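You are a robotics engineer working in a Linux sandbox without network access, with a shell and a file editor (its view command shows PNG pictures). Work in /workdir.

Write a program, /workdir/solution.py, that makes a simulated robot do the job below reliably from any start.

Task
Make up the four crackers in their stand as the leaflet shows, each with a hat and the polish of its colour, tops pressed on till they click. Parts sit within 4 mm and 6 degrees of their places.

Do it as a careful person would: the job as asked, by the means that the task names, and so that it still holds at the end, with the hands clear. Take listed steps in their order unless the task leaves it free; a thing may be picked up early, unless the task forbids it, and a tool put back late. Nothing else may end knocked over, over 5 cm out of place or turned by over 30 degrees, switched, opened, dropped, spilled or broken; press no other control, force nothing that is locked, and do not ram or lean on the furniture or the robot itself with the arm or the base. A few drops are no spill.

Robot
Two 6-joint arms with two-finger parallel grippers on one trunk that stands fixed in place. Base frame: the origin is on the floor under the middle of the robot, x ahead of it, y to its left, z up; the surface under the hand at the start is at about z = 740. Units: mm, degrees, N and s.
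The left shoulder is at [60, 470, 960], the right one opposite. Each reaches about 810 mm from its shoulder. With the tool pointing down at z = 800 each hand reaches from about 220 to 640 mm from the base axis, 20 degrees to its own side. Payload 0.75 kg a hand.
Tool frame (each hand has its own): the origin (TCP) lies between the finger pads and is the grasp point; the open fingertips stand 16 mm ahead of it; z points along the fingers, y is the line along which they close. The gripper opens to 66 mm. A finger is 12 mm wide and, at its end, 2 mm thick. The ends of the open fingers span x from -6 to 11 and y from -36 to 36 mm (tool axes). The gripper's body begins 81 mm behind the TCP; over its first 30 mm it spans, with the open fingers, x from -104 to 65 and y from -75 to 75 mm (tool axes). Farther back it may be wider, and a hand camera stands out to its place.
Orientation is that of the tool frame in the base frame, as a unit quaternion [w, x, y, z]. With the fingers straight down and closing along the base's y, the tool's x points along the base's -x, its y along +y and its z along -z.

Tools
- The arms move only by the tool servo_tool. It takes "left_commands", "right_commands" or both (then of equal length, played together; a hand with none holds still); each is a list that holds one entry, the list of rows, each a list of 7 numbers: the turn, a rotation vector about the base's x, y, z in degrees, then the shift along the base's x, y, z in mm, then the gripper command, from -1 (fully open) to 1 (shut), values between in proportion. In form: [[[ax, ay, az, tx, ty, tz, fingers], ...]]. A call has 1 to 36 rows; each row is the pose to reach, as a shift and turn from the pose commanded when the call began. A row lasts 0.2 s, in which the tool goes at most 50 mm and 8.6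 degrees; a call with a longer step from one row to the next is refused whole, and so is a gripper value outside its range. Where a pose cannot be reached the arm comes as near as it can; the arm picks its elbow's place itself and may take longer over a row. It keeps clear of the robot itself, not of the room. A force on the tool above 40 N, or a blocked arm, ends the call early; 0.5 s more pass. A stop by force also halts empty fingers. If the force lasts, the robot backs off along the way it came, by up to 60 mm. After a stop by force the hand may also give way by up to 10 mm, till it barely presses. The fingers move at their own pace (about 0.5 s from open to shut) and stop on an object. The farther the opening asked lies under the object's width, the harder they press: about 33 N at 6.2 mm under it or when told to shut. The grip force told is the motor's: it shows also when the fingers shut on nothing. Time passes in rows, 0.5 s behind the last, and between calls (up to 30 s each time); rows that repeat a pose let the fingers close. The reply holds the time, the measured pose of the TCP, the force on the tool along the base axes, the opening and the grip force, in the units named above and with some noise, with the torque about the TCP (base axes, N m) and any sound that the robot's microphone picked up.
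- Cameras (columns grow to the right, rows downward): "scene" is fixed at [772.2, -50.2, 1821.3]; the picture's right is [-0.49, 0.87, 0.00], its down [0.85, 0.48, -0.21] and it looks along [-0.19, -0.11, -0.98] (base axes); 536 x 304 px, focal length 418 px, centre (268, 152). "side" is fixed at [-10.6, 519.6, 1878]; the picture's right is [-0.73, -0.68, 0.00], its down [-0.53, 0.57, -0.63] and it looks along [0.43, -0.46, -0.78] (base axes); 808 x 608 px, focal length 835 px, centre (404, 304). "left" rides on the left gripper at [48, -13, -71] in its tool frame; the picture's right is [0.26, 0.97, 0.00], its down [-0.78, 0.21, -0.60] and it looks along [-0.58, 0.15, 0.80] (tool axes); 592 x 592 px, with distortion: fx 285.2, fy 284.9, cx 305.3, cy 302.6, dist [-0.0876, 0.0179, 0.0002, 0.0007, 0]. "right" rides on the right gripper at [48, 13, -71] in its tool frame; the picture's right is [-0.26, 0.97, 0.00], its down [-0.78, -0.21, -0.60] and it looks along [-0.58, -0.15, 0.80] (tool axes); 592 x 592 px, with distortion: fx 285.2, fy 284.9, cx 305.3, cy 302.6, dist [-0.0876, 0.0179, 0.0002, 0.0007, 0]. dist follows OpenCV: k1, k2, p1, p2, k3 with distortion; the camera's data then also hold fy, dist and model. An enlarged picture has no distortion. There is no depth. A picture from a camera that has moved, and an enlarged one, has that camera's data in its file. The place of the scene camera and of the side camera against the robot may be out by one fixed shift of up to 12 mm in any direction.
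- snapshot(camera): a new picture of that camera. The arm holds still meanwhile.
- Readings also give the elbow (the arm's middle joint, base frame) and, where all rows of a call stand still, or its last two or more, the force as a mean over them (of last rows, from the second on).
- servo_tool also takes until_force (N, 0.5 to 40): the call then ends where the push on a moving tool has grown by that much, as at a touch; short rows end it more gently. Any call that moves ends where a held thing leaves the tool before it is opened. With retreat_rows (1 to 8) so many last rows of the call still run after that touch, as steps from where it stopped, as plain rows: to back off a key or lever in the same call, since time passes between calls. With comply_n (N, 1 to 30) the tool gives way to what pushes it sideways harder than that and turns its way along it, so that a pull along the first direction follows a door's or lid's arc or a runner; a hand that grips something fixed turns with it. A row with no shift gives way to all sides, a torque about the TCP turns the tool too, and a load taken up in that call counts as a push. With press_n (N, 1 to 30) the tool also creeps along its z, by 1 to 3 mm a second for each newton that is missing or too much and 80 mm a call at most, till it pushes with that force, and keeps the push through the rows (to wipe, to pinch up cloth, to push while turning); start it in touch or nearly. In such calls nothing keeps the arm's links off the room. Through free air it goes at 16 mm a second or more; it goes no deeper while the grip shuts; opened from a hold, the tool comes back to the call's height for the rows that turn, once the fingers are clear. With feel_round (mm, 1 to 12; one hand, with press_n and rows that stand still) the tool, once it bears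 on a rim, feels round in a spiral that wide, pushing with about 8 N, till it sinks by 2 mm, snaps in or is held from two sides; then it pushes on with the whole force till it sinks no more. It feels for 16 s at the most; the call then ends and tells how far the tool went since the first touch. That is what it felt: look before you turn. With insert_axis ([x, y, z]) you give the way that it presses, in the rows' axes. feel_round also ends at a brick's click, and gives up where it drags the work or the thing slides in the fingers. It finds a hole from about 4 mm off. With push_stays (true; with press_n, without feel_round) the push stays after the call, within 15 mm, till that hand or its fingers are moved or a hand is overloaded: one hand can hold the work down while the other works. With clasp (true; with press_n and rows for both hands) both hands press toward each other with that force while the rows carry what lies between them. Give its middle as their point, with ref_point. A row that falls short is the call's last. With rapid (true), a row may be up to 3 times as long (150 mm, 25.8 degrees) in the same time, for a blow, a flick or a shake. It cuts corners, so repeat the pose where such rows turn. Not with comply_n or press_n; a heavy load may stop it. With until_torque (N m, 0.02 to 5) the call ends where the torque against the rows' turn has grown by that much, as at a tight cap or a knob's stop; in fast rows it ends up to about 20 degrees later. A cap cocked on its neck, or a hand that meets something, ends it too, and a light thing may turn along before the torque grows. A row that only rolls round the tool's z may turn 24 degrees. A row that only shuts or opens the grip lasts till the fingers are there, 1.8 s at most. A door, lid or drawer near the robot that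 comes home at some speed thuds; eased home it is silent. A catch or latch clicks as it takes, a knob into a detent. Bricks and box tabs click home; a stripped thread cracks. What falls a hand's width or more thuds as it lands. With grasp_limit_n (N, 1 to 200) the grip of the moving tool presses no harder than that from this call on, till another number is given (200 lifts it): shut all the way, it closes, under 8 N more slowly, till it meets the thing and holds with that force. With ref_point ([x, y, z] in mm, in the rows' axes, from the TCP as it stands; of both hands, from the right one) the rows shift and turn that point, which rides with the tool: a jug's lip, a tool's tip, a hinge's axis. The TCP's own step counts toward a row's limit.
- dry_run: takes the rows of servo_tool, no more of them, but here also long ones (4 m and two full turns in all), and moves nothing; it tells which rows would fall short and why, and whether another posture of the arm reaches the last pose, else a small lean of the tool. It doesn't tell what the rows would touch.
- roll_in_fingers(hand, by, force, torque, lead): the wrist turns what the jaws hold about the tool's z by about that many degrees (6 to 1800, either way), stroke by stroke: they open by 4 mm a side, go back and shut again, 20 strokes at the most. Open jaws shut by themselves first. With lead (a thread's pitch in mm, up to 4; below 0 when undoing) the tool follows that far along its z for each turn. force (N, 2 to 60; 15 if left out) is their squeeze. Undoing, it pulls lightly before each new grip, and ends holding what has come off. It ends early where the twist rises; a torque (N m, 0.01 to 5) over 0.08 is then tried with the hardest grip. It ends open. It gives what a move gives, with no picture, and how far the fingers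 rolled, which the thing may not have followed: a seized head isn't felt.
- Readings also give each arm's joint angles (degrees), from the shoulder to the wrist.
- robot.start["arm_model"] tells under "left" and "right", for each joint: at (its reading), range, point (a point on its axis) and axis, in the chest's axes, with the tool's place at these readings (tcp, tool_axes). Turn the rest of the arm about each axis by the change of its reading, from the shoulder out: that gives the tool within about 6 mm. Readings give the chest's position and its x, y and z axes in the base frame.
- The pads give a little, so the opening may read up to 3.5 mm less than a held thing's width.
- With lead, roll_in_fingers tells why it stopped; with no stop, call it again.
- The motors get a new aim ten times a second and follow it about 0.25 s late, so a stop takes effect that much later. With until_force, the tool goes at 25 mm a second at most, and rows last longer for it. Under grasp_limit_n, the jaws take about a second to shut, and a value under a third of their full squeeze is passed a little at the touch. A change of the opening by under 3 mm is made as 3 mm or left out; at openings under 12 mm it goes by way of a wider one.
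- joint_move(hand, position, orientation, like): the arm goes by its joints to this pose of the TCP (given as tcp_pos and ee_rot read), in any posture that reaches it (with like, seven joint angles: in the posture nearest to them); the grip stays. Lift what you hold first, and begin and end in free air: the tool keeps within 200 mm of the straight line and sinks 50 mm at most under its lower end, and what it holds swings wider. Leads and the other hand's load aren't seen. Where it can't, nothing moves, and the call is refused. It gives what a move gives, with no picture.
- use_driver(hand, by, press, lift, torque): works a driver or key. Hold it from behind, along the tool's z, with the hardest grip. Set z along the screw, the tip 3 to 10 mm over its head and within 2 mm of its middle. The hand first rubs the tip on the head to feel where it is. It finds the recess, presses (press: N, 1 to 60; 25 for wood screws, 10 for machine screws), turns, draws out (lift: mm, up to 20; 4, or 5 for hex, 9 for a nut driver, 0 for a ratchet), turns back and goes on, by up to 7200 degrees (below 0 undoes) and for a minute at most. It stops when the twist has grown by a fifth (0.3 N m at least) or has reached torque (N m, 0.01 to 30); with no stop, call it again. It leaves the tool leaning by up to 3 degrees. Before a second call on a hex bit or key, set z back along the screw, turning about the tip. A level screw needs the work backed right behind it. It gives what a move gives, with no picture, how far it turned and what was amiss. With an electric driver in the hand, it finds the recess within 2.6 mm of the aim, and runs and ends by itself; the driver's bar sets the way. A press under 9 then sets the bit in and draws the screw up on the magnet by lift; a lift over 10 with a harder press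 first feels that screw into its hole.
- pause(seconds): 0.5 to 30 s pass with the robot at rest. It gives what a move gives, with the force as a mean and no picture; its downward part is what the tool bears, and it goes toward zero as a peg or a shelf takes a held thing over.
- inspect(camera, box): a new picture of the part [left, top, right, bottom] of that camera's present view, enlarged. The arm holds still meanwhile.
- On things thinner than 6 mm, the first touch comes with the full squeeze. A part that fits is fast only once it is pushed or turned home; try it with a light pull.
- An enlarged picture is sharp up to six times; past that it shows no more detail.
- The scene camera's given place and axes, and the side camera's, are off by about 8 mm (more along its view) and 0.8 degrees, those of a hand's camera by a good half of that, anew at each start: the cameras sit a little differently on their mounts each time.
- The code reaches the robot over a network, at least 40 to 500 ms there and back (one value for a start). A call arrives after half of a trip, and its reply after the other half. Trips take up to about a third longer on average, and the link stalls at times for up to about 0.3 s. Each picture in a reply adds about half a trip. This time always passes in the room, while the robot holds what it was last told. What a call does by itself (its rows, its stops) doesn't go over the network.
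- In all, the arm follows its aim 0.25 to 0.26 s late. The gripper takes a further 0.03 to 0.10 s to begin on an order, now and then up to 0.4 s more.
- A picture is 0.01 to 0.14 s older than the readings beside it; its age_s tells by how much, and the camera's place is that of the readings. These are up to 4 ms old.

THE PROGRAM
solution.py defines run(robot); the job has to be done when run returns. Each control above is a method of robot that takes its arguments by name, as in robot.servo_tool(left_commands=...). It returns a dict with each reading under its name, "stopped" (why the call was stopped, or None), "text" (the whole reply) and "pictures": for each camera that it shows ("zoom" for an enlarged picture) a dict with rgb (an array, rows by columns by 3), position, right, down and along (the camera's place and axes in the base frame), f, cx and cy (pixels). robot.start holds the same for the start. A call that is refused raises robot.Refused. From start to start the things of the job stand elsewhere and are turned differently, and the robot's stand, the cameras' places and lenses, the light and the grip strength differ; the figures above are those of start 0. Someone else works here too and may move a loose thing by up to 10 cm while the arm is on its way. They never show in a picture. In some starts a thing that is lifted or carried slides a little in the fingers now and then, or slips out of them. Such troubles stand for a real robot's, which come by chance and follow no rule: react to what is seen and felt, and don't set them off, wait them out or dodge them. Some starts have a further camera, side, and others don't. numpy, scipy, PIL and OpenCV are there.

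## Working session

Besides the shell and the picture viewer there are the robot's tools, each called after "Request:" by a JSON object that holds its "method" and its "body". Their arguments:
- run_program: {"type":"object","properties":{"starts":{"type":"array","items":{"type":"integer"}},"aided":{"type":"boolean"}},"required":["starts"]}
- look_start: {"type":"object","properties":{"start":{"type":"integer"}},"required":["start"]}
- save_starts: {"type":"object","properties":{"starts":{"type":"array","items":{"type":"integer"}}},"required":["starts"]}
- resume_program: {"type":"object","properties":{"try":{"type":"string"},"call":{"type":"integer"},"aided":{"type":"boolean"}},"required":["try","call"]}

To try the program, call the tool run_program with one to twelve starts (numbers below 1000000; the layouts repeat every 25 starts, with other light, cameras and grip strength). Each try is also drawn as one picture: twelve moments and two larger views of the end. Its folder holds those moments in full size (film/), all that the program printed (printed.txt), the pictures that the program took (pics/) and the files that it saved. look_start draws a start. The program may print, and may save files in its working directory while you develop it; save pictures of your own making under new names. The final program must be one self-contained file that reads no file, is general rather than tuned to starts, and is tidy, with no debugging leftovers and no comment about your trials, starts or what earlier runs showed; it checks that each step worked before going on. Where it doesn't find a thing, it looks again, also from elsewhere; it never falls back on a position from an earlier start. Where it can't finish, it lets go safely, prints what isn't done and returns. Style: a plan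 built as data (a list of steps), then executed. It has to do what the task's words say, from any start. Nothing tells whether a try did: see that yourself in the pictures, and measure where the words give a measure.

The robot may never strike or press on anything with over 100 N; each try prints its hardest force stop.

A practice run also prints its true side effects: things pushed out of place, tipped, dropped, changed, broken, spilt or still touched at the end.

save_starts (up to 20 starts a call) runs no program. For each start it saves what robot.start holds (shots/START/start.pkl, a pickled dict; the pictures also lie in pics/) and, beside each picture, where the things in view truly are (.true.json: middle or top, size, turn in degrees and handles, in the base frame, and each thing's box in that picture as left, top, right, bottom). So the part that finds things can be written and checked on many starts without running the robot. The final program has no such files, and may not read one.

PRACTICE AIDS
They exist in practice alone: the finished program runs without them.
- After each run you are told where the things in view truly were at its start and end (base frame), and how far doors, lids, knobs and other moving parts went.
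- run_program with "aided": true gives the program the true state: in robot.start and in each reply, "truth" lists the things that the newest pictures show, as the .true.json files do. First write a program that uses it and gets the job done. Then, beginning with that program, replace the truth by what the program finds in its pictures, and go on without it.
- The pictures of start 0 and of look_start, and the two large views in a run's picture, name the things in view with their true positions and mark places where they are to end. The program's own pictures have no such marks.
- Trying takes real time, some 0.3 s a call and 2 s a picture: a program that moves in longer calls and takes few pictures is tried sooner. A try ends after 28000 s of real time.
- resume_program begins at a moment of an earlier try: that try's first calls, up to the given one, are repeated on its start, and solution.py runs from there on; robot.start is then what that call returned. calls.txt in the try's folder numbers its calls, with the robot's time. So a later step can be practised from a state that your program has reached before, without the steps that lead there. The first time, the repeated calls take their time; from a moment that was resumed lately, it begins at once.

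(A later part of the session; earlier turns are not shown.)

```bash
cd /workdir && cat src/c_vision.py src/c_z_find.py
```

```text
# -------------------------------------------------------------------------------------- vision

# How each material looks: (from, to, softness) of hue in degrees, of saturation and of brightness.
ANY = (-999, 999, 1)
LOOKS = {RED: ((-9, 10, 6), (0.5, 2, 0.3), (0.1, 2, 0.08)), GREEN: ((105, 175, 20), (0.2, 2, 0.35), (0.07, 2, 0.08)),
         GOLD: ((36, 56, 6), (0.45, 2, 0.2), (0.15, 2, 0.08)), BLUE: ((200, 255, 20), (0.2, 2, 0.35), (0.1, 2, 0.08)),
         PINK: ((-48, -5, 6), (0.25, 0.7, 0.12), (0.12, 2, 0.08)), CREAM: (ANY, (-1, 0.27, 0.12), (0.4, 2, 0.12)),
         SILVER: (ANY, (-1, 0.33, 0.16), (0.15, 2, 0.1)), BLACK: (ANY, (-1, 0.38, 0.12), (-1, 0.29, 0.14)),
         WOOD: ((28, 42, 6), (0.36, 0.75, 0.12), (0.2, 2, 0.08))}


class View:
    """A picture with its lens, and the camera's pose as the robot tells it."""

    def __init__(self, image, pose, focal, centre, distortion):
        self.image, self.pose, self.focal, self.centre, self.distortion = image, pose, focal, centre, distortion
        self.size = np.array(image.shape[1::-1])

    @classmethod
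    def of(cls, picture):
        u, _, v = np.linalg.svd(np.array([picture["right"], picture["down"], picture["along"]], float).T)
        return cls(np.asarray(picture["rgb"], np.float32), Pose(u @ v, picture["position"]),
                   np.array([picture["f"], picture.get("fy", picture["f"])]),
                   np.array([picture["cx"], picture["cy"]]) - 0.5, np.array(picture.get("dist", [0] * 5), float))

    @cached_property
    def halved(self):
        return View(cv2.pyrDown(self.image), self.pose, self.focal / 2, self.centre / 2, self.distortion)

    @cached_property
    def likeness(self):
        """For each pixel and material, how much it looks like that material (0 to 1)."""
        hue, saturation, brightness = cv2.split(cv2.cvtColor(cv2.blur(self.image, (2, 2)) / 255, cv2.COLOR_RGB2HSV))
        values = np.where(hue > 280, hue - 360, hue), saturation, brightness
        maps = np.zeros((OWN, *hue.shape), np.float32)
        for material, ranges in LOOKS.items():
            fits = [np.minimum(v - low, high - v) / soft for v, (low, high, soft) in zip(values, ranges)]
            maps[material] = np.clip(0.5 + np.minimum.reduce(fits), 0, 1)
        return maps

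    @cached_property
    def slopes(self):
        """The direction of each pixel's edge as a doubled angle, fading where there is no edge."""
        gx, gy = (cv2.Sobel(self.image, cv2.CV_32F, *d) / 8 for d in ((1, 0), (0, 1)))
        xx, xy, yy = (cv2.GaussianBlur((a * b).sum(2), (0, 0), 0.7) for a, b in ((gx, gx), (gx, gy), (gy, gy)))
        return np.stack([xx - yy, 2 * xy]) / (xx + yy + 40)

    def project(self, camera, points):
        """The pixels of points, seen by the camera at this pose."""
        local = camera.inv(points)
        x, y = np.moveaxis(np.clip(local[..., :2] / np.maximum(local[..., 2:], 1.0), -1.6, 1.6), -1, 0)
        k1, k2, p1, p2, k3 = self.distortion
        r2 = x * x + y * y
        radial = 1 + r2 * (k1 + r2 * (k2 + r2 * k3))
        return np.stack([x * radial + 2 * p1 * x * y + p2 * (r2 + 2 * x * x),
                         y * radial + 2 * p2 * x * y + p1 * (r2 + 2 * y * y)], -1) * self.focal + self.centre

    def rays(self, camera, pixels):
        flat = ((np.asarray(pixels, float) - self.centre) / self.focal).reshape(-1, 1, 2)
        flat = cv2.undistortPoints(flat, np.eye(3), self.distortion).reshape(-1, 2)
        return unit(np.c_[flat, np.ones(len(flat))]) @ camera.R.T

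    def holds(self, pixels, margin=0):
        return ((pixels >= margin) & (pixels <= self.size - 1 - margin)).all(-1)

    def lookup(self, maps, layers, pixels):
        u, v = np.moveaxis(np.clip(np.rint(pixels), 0, self.size - 1).astype(int), -1, 0)
        return maps[layers, v, u]

    def edginess(self, pixels, normals):
        """1 where the picture has an edge with this normal, -1 where it has one across it, 0 where it has none."""
        nx, ny = np.moveaxis(normals, -1, 0)
        return self.lookup(self.slopes, 0, pixels) * (nx * nx - ny * ny) + self.lookup(self.slopes, 1, pixels) * 2 * nx * ny

    def grain(self, camera, thing):
        """Millimetres to a pixel at the thing."""
        return max(camera.inv(thing.middle)[2], 0.5 * length(thing.middle - camera.p), 40) / self.focal[0]


class Outline:
    """The edges of a thing that a view ought to show, with the materials on their two sides."""

    def __init__(self, view, camera, thing, others=(), spacing=3.0):
        eye = thing.pose.inv(camera.p)
        edges = [solid.edges(eye, spacing * view.grain(camera, thing)) for solid in thing.shape.solids]
        points, tangents = (np.vstack([edge[k] for edge in edges]) for k in (0, 1))
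        inside = view.holds(view.project(camera, thing.pose(points)), 3)
        points, tangents = points[inside], tangents[inside]
        sight = thing.pose(points) - camera.p
        distance = np.linalg.norm(sight, axis=1)
        across = unit(np.cross(sight, tangents @ thing.pose.R.T))
        gap = across * (1.3 * distance / view.focal[0])[:, None]
        far, seen = trace([thing, *others], camera.p, unit(np.vstack([sight, sight - gap, sight + gap])))
        shows = far[:len(points)] > distance - 0.7
        self.sides, self.gloss = seen.reshape(3, -1)[1:, shows], 2.0 / view.grain(camera, thing)
        self.points, self.tangents, self.across = points[shows], tangents[shows], across[shows]

    def __len__(self):
        return len(self.points)

    def drawn(self, view, camera, pose):
        """Pixels and unit normals of the edges with the thing at this pose."""
        pixels = view.project(camera, pose(self.points))
        along = unit(view.project(camera, pose(self.points + 0.1 * self.tangents)) - pixels)
        normals = np.c_[along[:, 1], -along[:, 0]]
        side = view.project(camera, pose(self.points) + 0.1 * self.across) - pixels
        return pixels, normals * np.sign((normals * side).sum(1))[:, None]

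    def agreement(self, view, pixels, normals):
        """How well the colours beside these pixels (edges by candidates) suit the edges, 0 to 1."""
        a, b = self.sides[:, :, None]
        before, behind = pixels - 1.6 * normals[:, None], pixels + 1.6 * normals[:, None]
        like = [[view.lookup(view.likeness, material, at) for at in (before, behind)] for material in (a, b)]
        deeper = self.gloss * normals[:, None]  # foil mirrors its surroundings near its contour
        first = np.where(a == NOTHING, 1 - like[1][0], np.maximum(like[0][0], 0.7 * view.lookup(view.likeness, a, before - deeper)))
        second = np.where(b == NOTHING, 1 - like[0][1], np.maximum(like[1][1], 0.7 * view.lookup(view.likeness, b, behind + deeper)))
        return (0.2 + 0.8 * first) * (0.2 + 0.8 * second)

    def measure(self, view, pixels, normals, reach):
        """For each edge, how far along its normal the picture has it, and how surely (0 to 1)."""
        steps = np.arange(-np.ceil(reach) - 2, np.ceil(reach) + 3)
        line = pixels[:, None] + normals[:, None] * steps[:, None]
        along = np.c_[-normals[:, 1], normals[:, 0]][:, None]
        colours = sum(cv2.remap(view.image, (line + k * along).astype(np.float32), None, cv2.INTER_LINEAR,
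                                borderMode=cv2.BORDER_REPLICATE) for k in (-1, 0, 1)) / 3
        jump = np.linalg.norm(colours[:, 2:] - colours[:, :-2], axis=2)
        before, here, behind = jump[:, :-2], jump[:, 1:-1], jump[:, 2:]
        offset = steps[2:-2] + np.clip(0.5 * (behind - before) / np.maximum(2 * here - before - behind, 1e-3), -1, 1)
        sure = ((here >= before) & (here >= behind)) * np.clip((here - 4) / 16, 0, 1)
        sure *= self.agreement(view, line[:, 2:-2], normals)
        best = np.arange(len(pixels)), (sure * np.exp(-1.5 * (offset / reach) ** 2)).argmax(1)
        return offset[best], sure[best]

    def scores(self, view, pixels, normals):
        """For each candidate (pixels are edges by candidates), the summed likeness of what lies there to the edges."""
        edge = np.maximum(view.edginess(pixels, normals[:, None]), 0)
        return ((0.25 + 0.75 * edge) * self.agreement(view, pixels, normals) * view.holds(pixels)).sum(0)


def coarsened(view, camera, thing, grain):
    """The view, halved till a pixel is about so many millimetres at the thing."""
    while view.grain(camera, thing) < grain / 1.4:
        view = view.halved
    return view


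def search(view, camera, things, others, reach, grain):
    """The turn of the sight, within reach (mm at the things), that best suits the things, and its score."""
    view = coarsened(view, camera, things[0], grain)
    radius = int(reach / view.grain(camera, things[0])) + 1
    shifts = np.stack(np.meshgrid(*[np.arange(-radius, radius + 1.0)] * 2), -1).reshape(-1, 2)
    shifts = shifts[length(shifts) <= radius]
    total, drawn = np.zeros(len(shifts)), [np.empty((0, 2))]
    for thing in things:
        outline = Outline(view, camera, thing, [t for t in (*things, *others) if t is not thing])
        if len(outline):
            pixels, normals = outline.drawn(view, camera, thing.pose)
            total += outline.scores(view, pixels[:, None] + shifts, normals)
            drawn.append(pixels)
    drawn = np.vstack(drawn)
    if len(drawn) < 8:
        return np.eye(3), 0.0
    return swing(*view.rays(camera, [drawn.mean(0), drawn.mean(0) + shifts[total.argmax()]])), total.max() / len(drawn)


class Fit:
    """A camera and some things, moved from where they are believed till their edges lie on a picture's.

    The covariance has three shifts and three turns for the camera, then for each thing. For each
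    thing, seen counts the edge points in view, quality is the share of them that the picture's
    colours bear out, and match goes more by the share that lies on edges of any colour. Others
    and riders only hide things; the riders move with the camera.
    """

    def __init__(self, view, camera, things, covariance, others=(), grain=1.5, start=None, riders=()):
        self.camera, self.things = start or camera, [thing.at(thing.pose) for thing in things]
        prior, levels = np.linalg.inv(covariance), [view]
        while levels[-1].grain(camera, things[0]) < grain / 1.4:
            levels.append(levels[-1].halved)
        self.twists = np.r_[camera.twist_to(self.camera), np.zeros(6 * len(things))]
        for level, reaches in [(levels[-1], (5, 4))] + [(level, (3, 2.5, 2)) for level in levels[::-1]]:
            scene = [*self.things, *others, *[rider.at(self.camera @ camera.inv @ rider.pose) for rider in riders]]
            outlines = [Outline(level, self.camera, thing, [t for t in scene if t is not thing]) for thing in self.things]
            for reach in reaches:
                information, pull = self.evidence(level, outlines, reach)
                self.twists += np.linalg.solve(prior + information, pull - prior @ self.twists)
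                self.camera = camera.nudged(self.twists[:6])
                for found, thing, twist in zip(self.things, things, self.twists[6:].reshape(-1, 6)):
                    found.pose = thing.pose.nudged(twist)
        self.covariance = np.linalg.inv(prior + information)

    def evidence(self, view, outlines, reach):
        size = len(self.twists)
        information, pull = np.zeros((size, size)), np.zeros(size)
        self.seen = np.array([len(outline) for outline in outlines])
        self.quality, self.match = np.zeros((2, len(outlines)))
        for k in np.flatnonzero(self.seen):
            outline, pose = outlines[k], self.things[k].pose
            pixels, normals = outline.drawn(view, self.camera, pose)
            offset, sure = outline.measure(view, pixels, normals, reach)
            self.quality[k] = np.mean(np.minimum(2 * sure, 1) * (np.abs(offset) < 1.5))
            self.match[k] = np.mean(np.clip(2.5 * view.edginess(pixels, normals) - 1, 0, 1)) * (1 + self.quality[k]) / 2
            points = pose(outline.points)
            slope = ((view.project(self.camera, points[:, None] + 0.1 * np.eye(3)) - pixels[:, None])
                     * normals[:, None]).sum(2) / 0.1
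            jacobian = np.c_[-slope, -np.radians(np.cross(points - self.camera.p, slope)),
                             slope, np.radians(np.cross(points - pose.p, slope))]
            weighted, rows = jacobian.T * sure / (2 + (4 * offset / reach) ** 2), np.r_[:6, 6 * k + 6:6 * k + 12]
            information[np.ix_(rows, rows)] += weighted @ jacobian
            pull[rows] += weighted @ offset
        return information, pull

    @property
    def merit(self):
        """How far the first thing's fit stands out from one to chance edges."""
        return self.seen[0] ** 0.5 * (self.match[0] - 0.15)

    @property
    def overall(self):
        return self.quality @ self.seen / max(self.seen.sum(), 1)


def fit_alone(view, camera, thing, spread, others=(), grain=1.5, pivot=None):
    """The fit of one thing to a picture whose camera is known. The spread's turns are about the pivot, if one is given."""
    root = np.diag(np.r_[np.full(6, 1e-3), spread])
    if pivot is not None:
        root[6:9, 9:] = np.radians(np.cross(root[9:, 9:], thing.pose.p - pivot)).T
    return Fit(view, camera, [thing], root @ root.T, others, grain)


def slipped(grasp, along, across, turning):
    """A part's pose in the tool's frame, laid flat between the pads and then slid and turned there."""
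    axis = unit(grasp.axis * [1, 0, 1])
    offset = (grasp.p - BITE) * [1, 0, 1] + np.multiply.outer(along, axis) + np.multiply.outer(across, np.cross(Y, axis))
    turned = about(Y, turning)
    return Pose(turned @ swing(grasp.axis, axis) @ grasp.R, BITE + (turned @ offset[..., None])[..., 0])


def fit_gripped(view, camera, thing, others):
    """The fit of a part that is between the pads, within 8 mm and 8 degrees of its pose."""
    coarse, steps = coarsened(view, camera, thing, 1.2), np.linspace(-8, 8, 13)
    outline, slips = Outline(coarse, camera, thing, others), np.array(list(itertools.product(steps, steps[3:-3], steps)))
    poses = slipped(thing.pose, *slips.T)
    scores = outline.scores(coarse, coarse.project(camera, poses(outline.points)).swapaxes(0, 1),
                            outline.drawn(coarse, camera, thing.pose)[1])
    best = poses[(scores * (1 - 0.006 * length(slips))).argmax()]
    return fit_alone(view, camera, thing.at(best), [2, 0.5, 2, 1, 3, 1], others, 0.7, BITE)


def fit_mount(view, mount, opening):
    """The hand camera's true pose in the tool's frame, found from the edges of the empty fingers."""
    ends = [(FINGER[list(edge)] + opening / 2 * Y) * [1, side, 1] for side in (1, -1) for edge in FINGER_EDGES]
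    points, tangents = map(np.vstack, zip(*[along_line(a + 0.1 * (b - a), b - 0.1 * (b - a), 1.4) for a, b in ends]))
    core = np.outer(np.sign(points[:, 1]), (opening / 2 + 9) * Y) - 20 * Z
    prior, camera, bright = np.array([3, 3, 3, 0.3, 0.3, 0.3]) ** -2.0, mount, view.image.max(2)
    for reach in (45, 35, 25, 18, 12, 8, 6, 4, 3, 3):
        pixels = view.project(camera, points)
        along = unit(view.project(camera, points + 0.1 * tangents) - pixels)
        normals = np.c_[along[:, 1], -along[:, 0]]
        normals *= np.sign(((pixels - view.project(camera, core)) * normals).sum(1))[:, None]
        steps = np.arange(-reach - 3.0, reach + 4)
        line = (pixels[:, None] + normals[:, None] * steps[:, None]).astype(np.float32)
        profile = cv2.remap(bright, line, None, cv2.INTER_LINEAR, borderMode=cv2.BORDER_REPLICATE)
        rise = profile[:, 2:] - profile[:, :-2]
        before, here, behind = rise[:, 1:-3], rise[:, 2:-2], rise[:, 3:-1]
        offsets = steps[3:-3] + np.clip(0.5 * (behind - before) / np.maximum(2 * here - before - behind, 1e-3), -1, 1)
        sure = np.clip(here / 40, 0, 1) * (profile[:, :-6] < 75) * (here >= np.maximum(before, behind))
        sure *= np.exp(-(offsets / reach) ** 2) * view.holds(pixels, 4)[:, None]
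        best = np.arange(len(points)), sure.argmax(1)
        offset = offsets[best]
        jacobian = np.stack([((view.project(camera.nudged(0.01 * e), points) - pixels) * normals).sum(1) / 0.01
                             for e in np.eye(6)], 1)
        weights = sure[best] / (1 + (offset / (0.35 * reach)) ** 2)
        weighted = jacobian.T * weights
        camera = camera.nudged(np.linalg.solve(weighted @ jacobian + np.diag(prior),
                                               weighted @ offset + prior * camera.twist_to(mount)))
    return camera, float(np.mean((weights > 0.2) & (np.abs(offset) < 1)))


def stitched(tiles, low, high, grain):
    """Pictures from one place, joined into a view straight down on the table between two corners."""
    eye, size = tiles[0].pose.p, np.ceil((high - low)[::-1] / grain).astype(int)
    whole = View(np.zeros((*size[::-1], 3), np.float32), Pose(np.array([-Y, -X, -Z]).T, eye),
                 np.full(2, (eye[2] - TABLE) / grain), (high - eye[:2])[::-1] / grain, np.zeros(5))
    rays = whole.rays(whole.pose, np.stack(np.meshgrid(*map(np.arange, size)), -1)).reshape(*size[::-1], 3)
    for tile in tiles:
        pixels = tile.project(tile.pose, eye + 1000 * rays)
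        inside = tile.holds(pixels)
        whole.image[inside] = cv2.remap(tile.image, pixels.astype(np.float32), None, cv2.INTER_CUBIC)[inside].clip(0, 255)
    return whole


# ------------------------------------------------------------------------------ finding things

# The stretch of table that the arms can reach.
NEAR_CORNER, FAR_CORNER = np.array([150.0, -860.0]), np.array([1020.0, 600.0])


def on_plane(eye, rays, height):
    return eye + rays * (height - eye[2]) / np.minimum(rays[..., 2:], -1e-3)


def in_reach(point):
    return (point[:2] > NEAR_CORNER + 30).all() and (point[:2] < FAR_CORNER - 80).all()


def on_table(thing, R):
    """The pose of a part that is turned so and touches the table, with its middle over the origin."""
    return Pose(R, (TABLE + thing.height / 2 * abs(R[2, 2]) + thing.radius * length(R[:2, 2])) * Z - R @ thing.shape.middle)


def resting_ways(thing):
    """The ways in which a part can rest on the table: first standing, then lying."""
    yaws = range(0, 180 if thing.kind == "hat" else 360, 15)
    return [on_table(thing, R) for R in [np.eye(3)] + [swing(Z, heading(yaw)) for yaw in yaws]]


def fallen_ways(thing):
    """The further ways in which a part may be left by a fall: propped up on other things, or upside down."""
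    tilts = (22, 45, 68) if thing.kind == "hat" else (22, 45, 68, 112, 135, 158, 180)
    return [on_table(thing, turn(tilt * heading(yaw))) for tilt in tilts for yaw in range(0, 360, 24 if tilt < 180 else 360)]


def resting_spread(thing, loose):
    """How far the pose of something that rests on the table may be out, if it is loose by so many mm."""
    turning = 1.5 * loose * 40 / thing.shape.reach
    if thing.kind in PARTS and 1 < thing.tilt % 90 < 89:
        return np.r_[loose, loose, min(2 * loose, 12), np.full(3, min(turning, 15))]
    return np.array([loose, loose, 0.2, 0.1, 0.1, 0.01 if thing.kind in PARTS and not thing.lying else turning])


def spots(view, camera, material, known, size=5.0):
    """Rays to the patches of a material in a top view that none of the known things accounts for."""
    grain = (camera.p[2] - TABLE) / view.focal[0]
    amount = cv2.GaussianBlur(view.likeness[material], (0, 0), size / grain)
    peaks = (amount > 0.12) & (amount >= cv2.dilate(amount, np.ones((3, 3))))
    pixels, kept = np.argwhere(peaks)[np.argsort(-amount[peaks]), ::-1].astype(float), np.empty((0, 2))
    if len(pixels):
        for pixel in pixels[np.isinf(trace(known, camera.p, view.rays(camera, pixels))[0])]:
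            if len(kept) < 14 and (length(kept - pixel) > 4.5 * size / grain).all():
                kept = np.vstack([kept, pixel])
    return view.rays(camera, kept) if len(kept) else np.empty((0, 3))


def guesses(view, camera, thing, known, ways):
    """Rough poses at which a top view may show the thing."""
    if thing.kind == "leaflet":
        return [Pose(about(Z, yaw), on_plane(camera.p, ray, TABLE + 130)).shifted(-about(Z, yaw) @ [75, 0, 130])
                for ray in spots(view, camera, CREAM, known, 70) for yaw in range(-24, 25, 8)]
    if thing.kind == "stand":
        tags = [(at * X + [0, -37.5, 8], point) for colour, at in SOCKETS.items()
                for point in on_plane(camera.p, spots(view, camera, colour, known), TABLE + 8)]
        return [Pose(about(Z, bearing(q - p)), p) @ Pose(p=-a) for (a, p), (b, q) in itertools.combinations(tags, 2)
                if b[0] > a[0] and abs(length(q - p) - length(b - a)) < 20]
    return [way.shifted(on_plane(camera.p, ray, way(thing.shape.middle)[2]) * [1, 1, 0])
            for ray in spots(view, camera, thing.colour, known) for way in ways(thing)]


def slid(view, camera, thing, others, reach):
    """The thing, slid over the table to where it best suits the view, and its score."""
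    sight, score = search(view, camera, [thing], others, reach, min(thing.shape.reach / 16, 10))
    middle = on_plane(camera.p, sight @ (thing.middle - camera.p), thing.middle[2])
    return thing.at(thing.pose.shifted(middle - thing.middle)), score


def colouring(view, camera, thing, others):
    """How well the picture's colours suit a thing's surfaces, 0 to 1, each material counting alike."""
    corners = view.project(camera, thing.pose(np.vstack([solid.corners for solid in thing.shape.solids])))
    pixels = np.stack(np.meshgrid(*np.linspace(corners.min(0), corners.max(0), 70).T), -1).reshape(-1, 2)
    rays = view.rays(camera, pixels)
    far, seen = trace([thing], camera.p, rays)
    shows = (far < trace(others, camera.p, rays)[0]) & view.holds(pixels)
    like = view.lookup(view.likeness, seen, pixels)
    return np.mean([like[shows & (seen == material)].mean() for material in set(seen[shows])] or 0)


def alike(a, b):
    return ((a.kind, a.colour) == (b.kind, b.colour) and length(a.middle - b.middle) < 15
            and length(turn_of(a.pose.R @ b.pose.R.T)) < 25)


def sightings(view, camera, thing, known, ways):
    """The thing at each of the few poses at which a top view may show it, with how much speaks for that."""
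    rough = [slid(view, camera, thing.at(pose), known, 0.6 * thing.shape.reach if thing.kind != "stand" else 20)
             for pose in guesses(view, camera, thing, known, ways)]
    tried = []
    for guess, _ in sorted(rough, key=lambda pair: -pair[1]):
        if len(tried) < max(7, len(rough) / 12) and not any(alike(guess, other) for other in tried):
            tried.append(guess)
            spread = np.minimum(resting_spread(guess, 15), [15, 15, 2, 30, 30, 30])  # one view hardly tells the height
            seen = fit_alone(view, camera, guess, spread, known, min(thing.shape.reach / 20, 8), guess.middle).things[0]
            fit = fit_alone(view, camera, seen, [4, 4, 10, 1, 1, 0.5], known, 2)  # the camera's place is not exact
            colours = colouring(view, camera, seen, known)
            if fit.overall > 0.45 and fit.seen[0] > 20 and colours > (0.15 if thing.kind in PARTS else 0.45):
                yield seen, (fit.overall - 0.3) * fit.seen[0] ** 0.5 * (0.3 + colours)


def overlap(a, b):
    """Whether two things would be in each other."""
    small, large = sorted((a, b), key=lambda thing: thing.shape.reach)
    core = small.pose(np.linspace(0.15, 0.85, 5)[:, None] * (small.shape.high * Z - small.shape.middle * Z)
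                      + small.shape.middle * [1, 1, 0.5])
    return distance(large, core).min() < 0.5 * min(small.radius, 24)


def find(view, camera, wanted, known, refuted, fallen):
    """Looks for the wanted things in a top view, the large ones first. Gives their poses by thing.

    What is like a refuted sighting counts for less, and so does a pose that only a fall explains.
    """
    found, known = {}, list(known)
    for kinds in (["leaflet"], ["stand"], ["base", "top"], ["hat"], ["polish"]):
        sorts = {(thing.kind, thing.colour): thing for thing in wanted if thing.kind in kinds}
        families = [(resting_ways, 1), (fallen_ways, 0.85)][:1 + (fallen and kinds[0] in PARTS)]
        candidates = [(seen, score * weight * 0.7 ** sum(alike(seen, other) for other in refuted))
                      for thing in sorts.values() for ways, weight in families
                      for seen, score in sightings(view, camera, thing, known, ways)]
        for seen, _ in sorted(candidates, key=lambda sighting: -sighting[1]):
            free = [t for t in wanted if (t.kind, t.colour) == (seen.kind, seen.colour) and t not in found]
            if free and in_reach(seen.middle) and not any(overlap(seen, other) for other in known if other.kind in SHAPES):
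                found[free[0]] = seen.pose
                known.append(seen)
    return found
```

```bash
cd /workdir && cat src/f_plan.py src/g_crackers.py
```

```text
# ------------------------------------------------------------------------------------ planning


@dataclass(frozen=True)
class Handling:
    """How a kind of part is held, and how it goes into its host. Heights in the stand count from a socket's floor."""

    bites: tuple  # heights on the part at which it may be gripped; only the first does for fitting it
    width: float  # its width there
    squeeze: float
    host: str
    seat: float  # where its lower end comes to rest
    mouth: float  # where it enters its host
    hover: float  # the height at which it is brought there
    drop: float  # about how far over its seat it is let go, so that the fingers stay off the host


HANDLING = {"base": Handling((77, 95), 48, 12, "stand", 0, 26, 54, 0),
            "hat": Handling((41,), 34, 8, "base", 66, 102, 130, 8),
            "polish": Handling((58,), 15, 12, "hat", 66, 114, 142, 4),
            "top": Handling((36, 14, 102, 110), 47, 14, "base", 88.7, 102, 152, 0)}
BACK_OFF, LIFT = 55.0, 35.0
CRUISE = TABLE + 110  # long ways keep over anything loose, wherever it may have got to
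TRUNK = Thing("trunk", BLACK, Pose(), Shape(slab((-200, -700, 500), (183, 700, 846), BLACK)))


def packed(low, high, radius=11.0):
    """Spheres that cover the faces of a box."""
    axes = [np.linspace(a + 0.7 * radius, b - 0.7 * radius, int((b - a) / (1.9 * radius)) + 1) for a, b in zip(low, high)]
    return [(*point, radius) for point in itertools.product(*axes) if any(v in (a[0], a[-1]) for v, a in zip(point, axes))]


HAND_BODY = np.array(packed((-20, -76, -104), (20, 76, -75)) + packed((-115, -27, -142), (-58, 27, -92))
                     + packed((-42, -26, -140), (22, 26, -100)) + [(0, 0, z, 34) for z in (-150, -175, -200)])
CAMERA_BODY = np.array([(52, -13, -82, 17), (38, -10, -92, 13), (24, -6, -100, 13)])
FINGER_SKIN = np.vstack([np.linspace(FINGER[i], FINGER[j], 6) for i, j in ((0, 3), (2, 4), (1, 6), (2, 8))]
                        + [FINGER[5:], FINGER[[5, 6, 7]] / 2 + FINGER[[8, 7, 8]] / 2])


def finger_skin(opening):
    return np.vstack([(FINGER_SKIN + opening / 2 * Y) * [1, side, 1] for side in (1, -1)])


def part_spheres(thing):
    """Small spheres on a part's skin, in its own frame."""
    heights = np.linspace(4, thing.height - 4, int(thing.height / 16) + 2)
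    return np.array([(*(heading(a) * (thing.radius - 4) + h * Z), 4.5) for a in range(0, 360, 30) for h in heights])


def gaps(centres, radii, things, floor):
    """For each row of spheres, how near it comes to the floor and the things (40 at the most)."""
    gap = np.minimum((centres[..., 2] - radii).min(1) - floor, 40)
    for thing in things:
        near = np.nonzero(((centres - thing.middle) ** 2).sum(-1) < (thing.shape.reach + 25 + radii) ** 2)
        np.minimum.at(gap, near[0], distance(thing, centres[near]) - radii[near[1]])
    return gap


def clearance(arm, angles, opening, things, touchable=(), load=None, floor=TABLE):
    """How near the arm comes to anything at each set of angles.

    The fingers and the load, a part given in the tool's frame, may touch the touchable things.
    """
    tool, (elbow, wrist, _, _) = arm.pose_at(angles), links(angles + arm.errors[:6])
    body, things = np.vstack([HAND_BODY, CAMERA_BODY * [1, arm.side, 1, 1]]), [*things, TRUNK]
    forearm = arm.shoulder + wrist[:, None] + (elbow - wrist)[:, None] * np.linspace(0.1, 0.8, 6)[:, None]
    gap = gaps(np.hstack([tool(body[:, :3]), forearm]), np.r_[body[:, 3], np.full(6, 42)], things, floor)
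    skin, others = finger_skin(opening), [thing for thing in things if thing not in touchable]
    gap = np.minimum(gap, gaps(tool(skin), np.zeros(len(skin)), others, floor - 3))
    if load:
        spheres = part_spheres(load)
        gap = np.minimum(gap, gaps(tool(load.pose(spheres[:, :3])), spheres[:, 3], others, floor))
    return gap


def route(arm, goal, things):
    """A path of joint angles to the goal that keeps clear of the things, going up and in where it has to."""
    load = arm.held and arm.held.at(arm.grasp)
    if not np.isfinite(goal).all():
        raise Trouble(f"the {arm.name} arm does not reach there")

    def room(a, b, floor=TABLE):
        return clearance(arm, np.array([a, *between(a, b, 14)]), max(arm.grip, arm.opening), things, (), load, floor)

    def detours(end, slack):
        need = min(room(end, end).min() - 2, 16)
        vias = [np.clip(end + [0, -lift - 0.9 * fold, fold, 0, 0, 0], LOWEST - 10, HIGHEST + 5)
                for lift in (0, 5, 12, 22, 35) for fold in (0, 10, 25)]
        rooms = [(room(end, via).min(), via) for via in vias if room(via, via, CRUISE).min() >= 22]
        need = min(need, max([need - slack, *[gap for gap, _ in rooms]]))
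        return [via for gap, via in rooms if gap >= need]

    def effort(path):
        return sum(np.abs((b - a) * [1, 1.5, 1, 0.3, 0.3, 0.2]).max() for a, b in zip([arm.angles, *path], path))

    for path in sorted(([a, b, goal] for a, b in itertools.product(detours(arm.angles, 20), detours(goal, 3))), key=effort):
        if room(*path[:2], CRUISE).min() >= 22:
            return [b for a, b in zip([arm.angles, *path], path) if np.abs(b - a).max() > 0.01]
    raise Trouble(f"the {arm.name} arm has no free way")


def grasps(kind):
    """The ways to hold a part, as its pose in the tool's frame; what speaks against each; which do for fitting it."""
    bites, tilts = HANDLING[kind].bites, (0, 15, 30, 40, 48, 55, 62, 69, 76, 83, 90, 100, 110, 120, 130, 140, 150)
    ways = [way for way in itertools.product(bites, (0, 7), tilts, (0, 180)) if kind != "top" or way[0] > 60 or way[2] >= 40]
    bite, shallow, tilt, flip = np.array(ways, float).T
    poses = (hand_pose(np.outer(bite, Z), 0, tilt) @ Pose(about(Z, flip), -about(Z, flip) @ BITE - np.outer(shallow, Z))).inv
    costs = 2.5 * (flip > 0) + 0.3 * np.searchsorted(np.sort(np.abs(np.subtract(bites, bites[0]))), np.abs(bite - bites[0]))
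    return poses, costs + 0.6 * shallow + (tilt / 90) ** 2, (bite == bites[0]) & (shallow == 0)


def wide_enough(kind):
    return min(HANDLING[kind].width + 18, 62)


@dataclass(eq=False)
class Station:
    """A pose at which a part is taken up or put down, with what is around it there."""

    pose: Pose
    around: list
    hosts: tuple = ()
    rise: float = LIFT  # how far straight up it has to go from there

    def rate(self, arm, thing, grasp):
        """For each grasp: what speaks against using it here, and the tool's pose at the best spin about the part."""
        spins = Pose(about(Z, np.arange(0, 360, 6)))
        tools = self.pose @ spins[None] @ grasp.inv[:, None]
        stops = np.stack([arm.angles_for(tools.shifted(shift)) for shift in (0, -BACK_OFF * tools.axis, self.rise * Z)], 2)
        able = within_limits(stops).all(2) & (np.ptp(stops, axis=2).max(2) < 50) & (tools.axis[..., 2] < -0.1)
        strain = np.maximum((LOWEST + [0, 0, 23, 60, 21, 20] - stops) / [9, 9, 20, 60, 14, 20], 0) ** 2
        strain += np.maximum((stops - HIGHEST + [0, 6, 25, 60, 15, 20]) / [9, 3, 20, 60, 15, 20], 0) ** 2
        cost, here = np.full(able.shape, np.inf), thing.at(self.pose)
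        if able.any():
            gap = clearance(arm, stops[able].reshape(-1, 6), wide_enough(thing.kind), [*self.around, here], [here, *self.hosts])
            gap = gap.reshape(-1, 3).min(1)
            cost[able] = np.where(gap > 2, strain[able].sum(2).max(1) + (np.maximum(16 - gap, 0) / 6) ** 2, np.inf)
        best = cost.argmin(1)
        return cost.min(1), tools[np.arange(len(best)), best]


def free_places(arms, thing, around, count, ways):
    """Stations for a part that rests in these ways, at the table's roomiest places within easy reach."""
    grid = np.stack(np.meshgrid(np.arange(290.0, 620, 15), np.arange(-600.0, 400, 15), [TABLE + 20]), -1).reshape(-1, 3)
    girth = thing.height / 2 if thing.at(ways[0]).lying else thing.radius
    room = np.min([distance(other, grid) for other in (*around, TRUNK)], 0) - girth
    far = np.array([length(grid - arm.shoulder) for arm in arms])
    merit = np.minimum(room, 70) - np.maximum(far.max(0) - 650, 0) / 8 - np.maximum(far.min(0) - 600, 0) / 3
    points = []
    for k in np.argsort(-merit):
        if room[k] > 18 and len(points) < count and all(length(grid[k] - point) > 70 for point in points):
            points.append(grid[k])
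    return [Station(way.shifted(point * [1, 1, 0]), around) for point in points for way in ways]


@dataclass
class Carry:
    """One arm takes a part to a station."""

    thing: Thing
    arm: Arm
    pick: Pose  # the tool's pose at the part
    rise: float  # how far straight up it lifts the part
    station: Station
    cost: float  # of the part's whole way to its goal


class Planner:
    """Finds how to take one part from its station to a goal, by way of free places on the table if need be."""

    RELAY = 4.0

    def __init__(self, arms, thing, source, goal):
        self.arms, self.thing, self.source, self.goal = arms, thing, source, goal
        self.grasps, self.grasp_costs, fitting = grasps(thing.kind)
        self.costs, self.tools = {}, {}
        self.rate(source, np.ones_like(fitting))
        self.rate(goal, fitting)

    def rate(self, station, wanted):
        """Notes, for each arm and wanted grasp, the cost and the tool's pose at a station."""
        costs, self.tools[station] = zip(*[station.rate(arm, self.thing, self.grasps[wanted]) for arm in self.arms])
        self.costs[station] = np.full((len(self.arms), len(wanted)), np.inf)
        self.costs[station][:, wanted] = costs

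    def chain(self, *relays):
        """The first carry of the way through these stations."""
        stations = self.source, *relays, self.goal
        legs = [self.costs[a] + self.costs[b] + self.grasp_costs for a, b in zip(stations, stations[1:])]
        side, k = np.unravel_index(legs[0].argmin(), legs[0].shape)
        cost = sum(leg.min() for leg in legs) + self.RELAY * len(relays)
        return Carry(self.thing, self.arms[side], self.tools[self.source][side][k], self.source.rise, stations[1], cost)

    def first_carry(self, keep_off=(), direct=True):
        """The first carry of the cheapest way, whose relays keep off some further things."""
        best, relays, ways = self.chain(), [], resting_ways(self.thing)
        if not direct:
            best.cost = np.inf
        ends = np.array([self.costs[self.source], self.costs[self.goal]])
        least = ends.min((1, 2)).sum()
        for count, resting, bearable in ((10, ways[:1], 6), (3, ways[1::4], 10))[:1 + (self.thing.tilt > 30)]:
            for relay in free_places(self.arms, self.thing, [*self.source.around, *keep_off], count, resting):
                if best.cost > least + bearable + 0.3 * len(relays):
                    self.rate(relay, np.isfinite(ends).any((0, 1)))
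                    relays.append(relay)
                    best = min(best, self.chain(relay), key=lambda carry: carry.cost)
        return min([best, *[self.chain(*pair) for pair in itertools.permutations(relays, 2)]], key=lambda carry: carry.cost)


# --------------------------------------------------------------------------------- the crackers

SEATED_SPREAD = np.array([1.3, 1.3, 0.4, 0.5, 0.5, 0.1])  # how far a part in its place may be from that place


def suiting(things, kind, colour):
    """The things that would do as this part of this cracker."""
    return [thing for thing in things if thing.kind == kind and thing.colour in (colour, PINK)]


class Crackers:
    """Which parts are in their places, where the others belong, and which to move next."""

    AWKWARD = 14.0  # a way that costs more than this is worth clearing

    def __init__(self, world):
        self.world, self.fitted, self.clicked = world, {}, set()

    def loose(self):
        return [thing for thing in self.world.around(*self.fitted.values()) if thing.kind in PARTS]

    def covered(self):
        """The fitted parts that hardly show from above, being under a later one or deep in their host."""
        return [part for (kind, colour), part in self.fitted.items() if kind == "polish" or part is not self.hosts(colour)[-1]]

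    def undone(self):
        missing = [f"the {name} cracker has no {kind}" for colour, name in COLOURS.items() for kind in PARTS
                   if (kind, colour) not in self.fitted]
        return missing + [f"the {name} top has not clicked" for colour, name in COLOURS.items() if colour not in self.clicked]

    def host(self, kind, colour):
        return self.fitted.get((HANDLING[kind].host, colour), self.world.stand)

    def hosts(self, colour):
        return [self.world.stand] + [self.fitted[kind, colour] for kind in PARTS if (kind, colour) in self.fitted]

    def seat(self, kind, colour):
        host = self.host(kind, colour)
        floor = SOCKETS[colour] if host is self.world.stand else -HANDLING[host.kind].seat * Z
        return host.pose @ Pose(p=floor + HANDLING[kind].seat * Z)

    def settle(self, colour):
        """Believes this cracker's fitted parts to be in their places, give or take their play."""
        for part in self.hosts(colour)[1:]:
            self.world.put(part, self.seat(part.kind, colour), SEATED_SPREAD)

    def review(self):
        """A fitted part that has turned up elsewhere is loose again; one that hasn't is in its place."""
        if self.world.stand in self.world.known:
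            for (kind, colour), part in list(self.fitted.items()):
                if part in self.world.known and length(part.pose.p - self.seat(kind, colour).p) > 40:
                    del self.fitted[kind, colour]
                    self.clicked.discard(colour)
            for colour in COLOURS:
                self.settle(colour)

    def to_come(self, kind):
        """The parts that may stand in the sockets by the time that it is this kind's turn."""
        return [Thing(earlier, colour, self.seat(earlier, colour))
                for earlier in PARTS[:PARTS.index(kind) + 1] for colour in COLOURS]

    def colour_of(self, thing):
        if thing.colour in COLOURS:
            return thing.colour
        return min(COLOURS, key=lambda colour: length(self.seat(thing.kind, colour).p - thing.middle))

    def goal(self, thing, colour, around):
        how = HANDLING[thing.kind]
        return Station(self.seat(thing.kind, colour).shifted(how.drop * Z), around, self.hosts(colour),
                       how.hover - how.seat - how.drop)

    def source(self, thing, around):
        """The station of a loose part, which may be stuck on its way into a cracker."""
        for colour in COLOURS:
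            if length((thing.pose.p - self.seat(thing.kind, colour).p)[:2]) < 15:
                return replace(self.goal(thing, colour, around), pose=thing.pose)
        return Station(thing.pose, around)

    def walled_in(self, thing):
        """Whether the crackers, as they grow, would make this part much harder to get at."""
        fixed = [other for other in self.world.known if other.kind not in PARTS]
        poses, costs, _ = grasps(thing.kind)

        def cost(around):
            return min((Station(thing.pose, around).rate(arm, thing, poses)[0] + costs).min() for arm in self.world.arms)

        return distance(self.world.stand, thing.middle) < 200 and cost(fixed + self.to_come(thing.kind)) > cost(fixed) + 3

    def way_in(self, thing, colour, without=None):
        around = self.world.around(thing, without)
        return Planner(self.world.arms, thing, self.source(thing, around), self.goal(thing, colour, around)).first_carry()

    def way_aside(self, thing, without=None):
        around = self.world.around(thing, without)
        goal = self.goal(thing, self.colour_of(thing), [other for other in around if other.kind not in PARTS])
        planner = Planner(self.world.arms, thing, self.source(thing, around), goal)
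        return planner.first_carry([thing, *self.to_come(thing.kind)], direct=False)

    def cleared(self, thing, way):
        """The first carry of a part's way or, where loose parts block that way, one that moves such a part aside."""
        best = way(None)
        if best.cost > self.AWKWARD:
            ends = np.array([thing.middle, best.station.pose.p])
            near = sorted((other for other in self.loose() if other is not thing), key=lambda other: distance(other, ends).min())
            for other in [other for other in near if distance(other, ends).min() < 150][:5]:
                eased = min(way(other).cost, 100) + Planner.RELAY
                if eased < best.cost:
                    aside = self.way_aside(other)
                    best = min(best, replace(aside, cost=eased + aside.cost), key=lambda carry: carry.cost)
        if not np.isfinite(best.cost):
            raise Trouble(f"{thing} is out of reach")
        return best

    def next_to_fit(self, kind, colour):
        """The next carry toward fitting a part."""
        parts = suiting(self.loose(), kind, colour)
        if not parts:
            raise Trouble(f"no such {kind} is to be seen")
        if len(parts) > 1:
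            parts.sort(key=lambda thing: self.way_in(thing, colour).cost)
        return self.cleared(parts[0], lambda without: self.way_in(parts[0], colour, without))

    def next_to_free(self):
        """The next carry toward leaving no part where the crackers would wall it in, or None."""
        for thing in self.loose():
            if self.walled_in(thing):
                return self.cleared(thing, lambda without: self.way_aside(thing, without))
        return None
```

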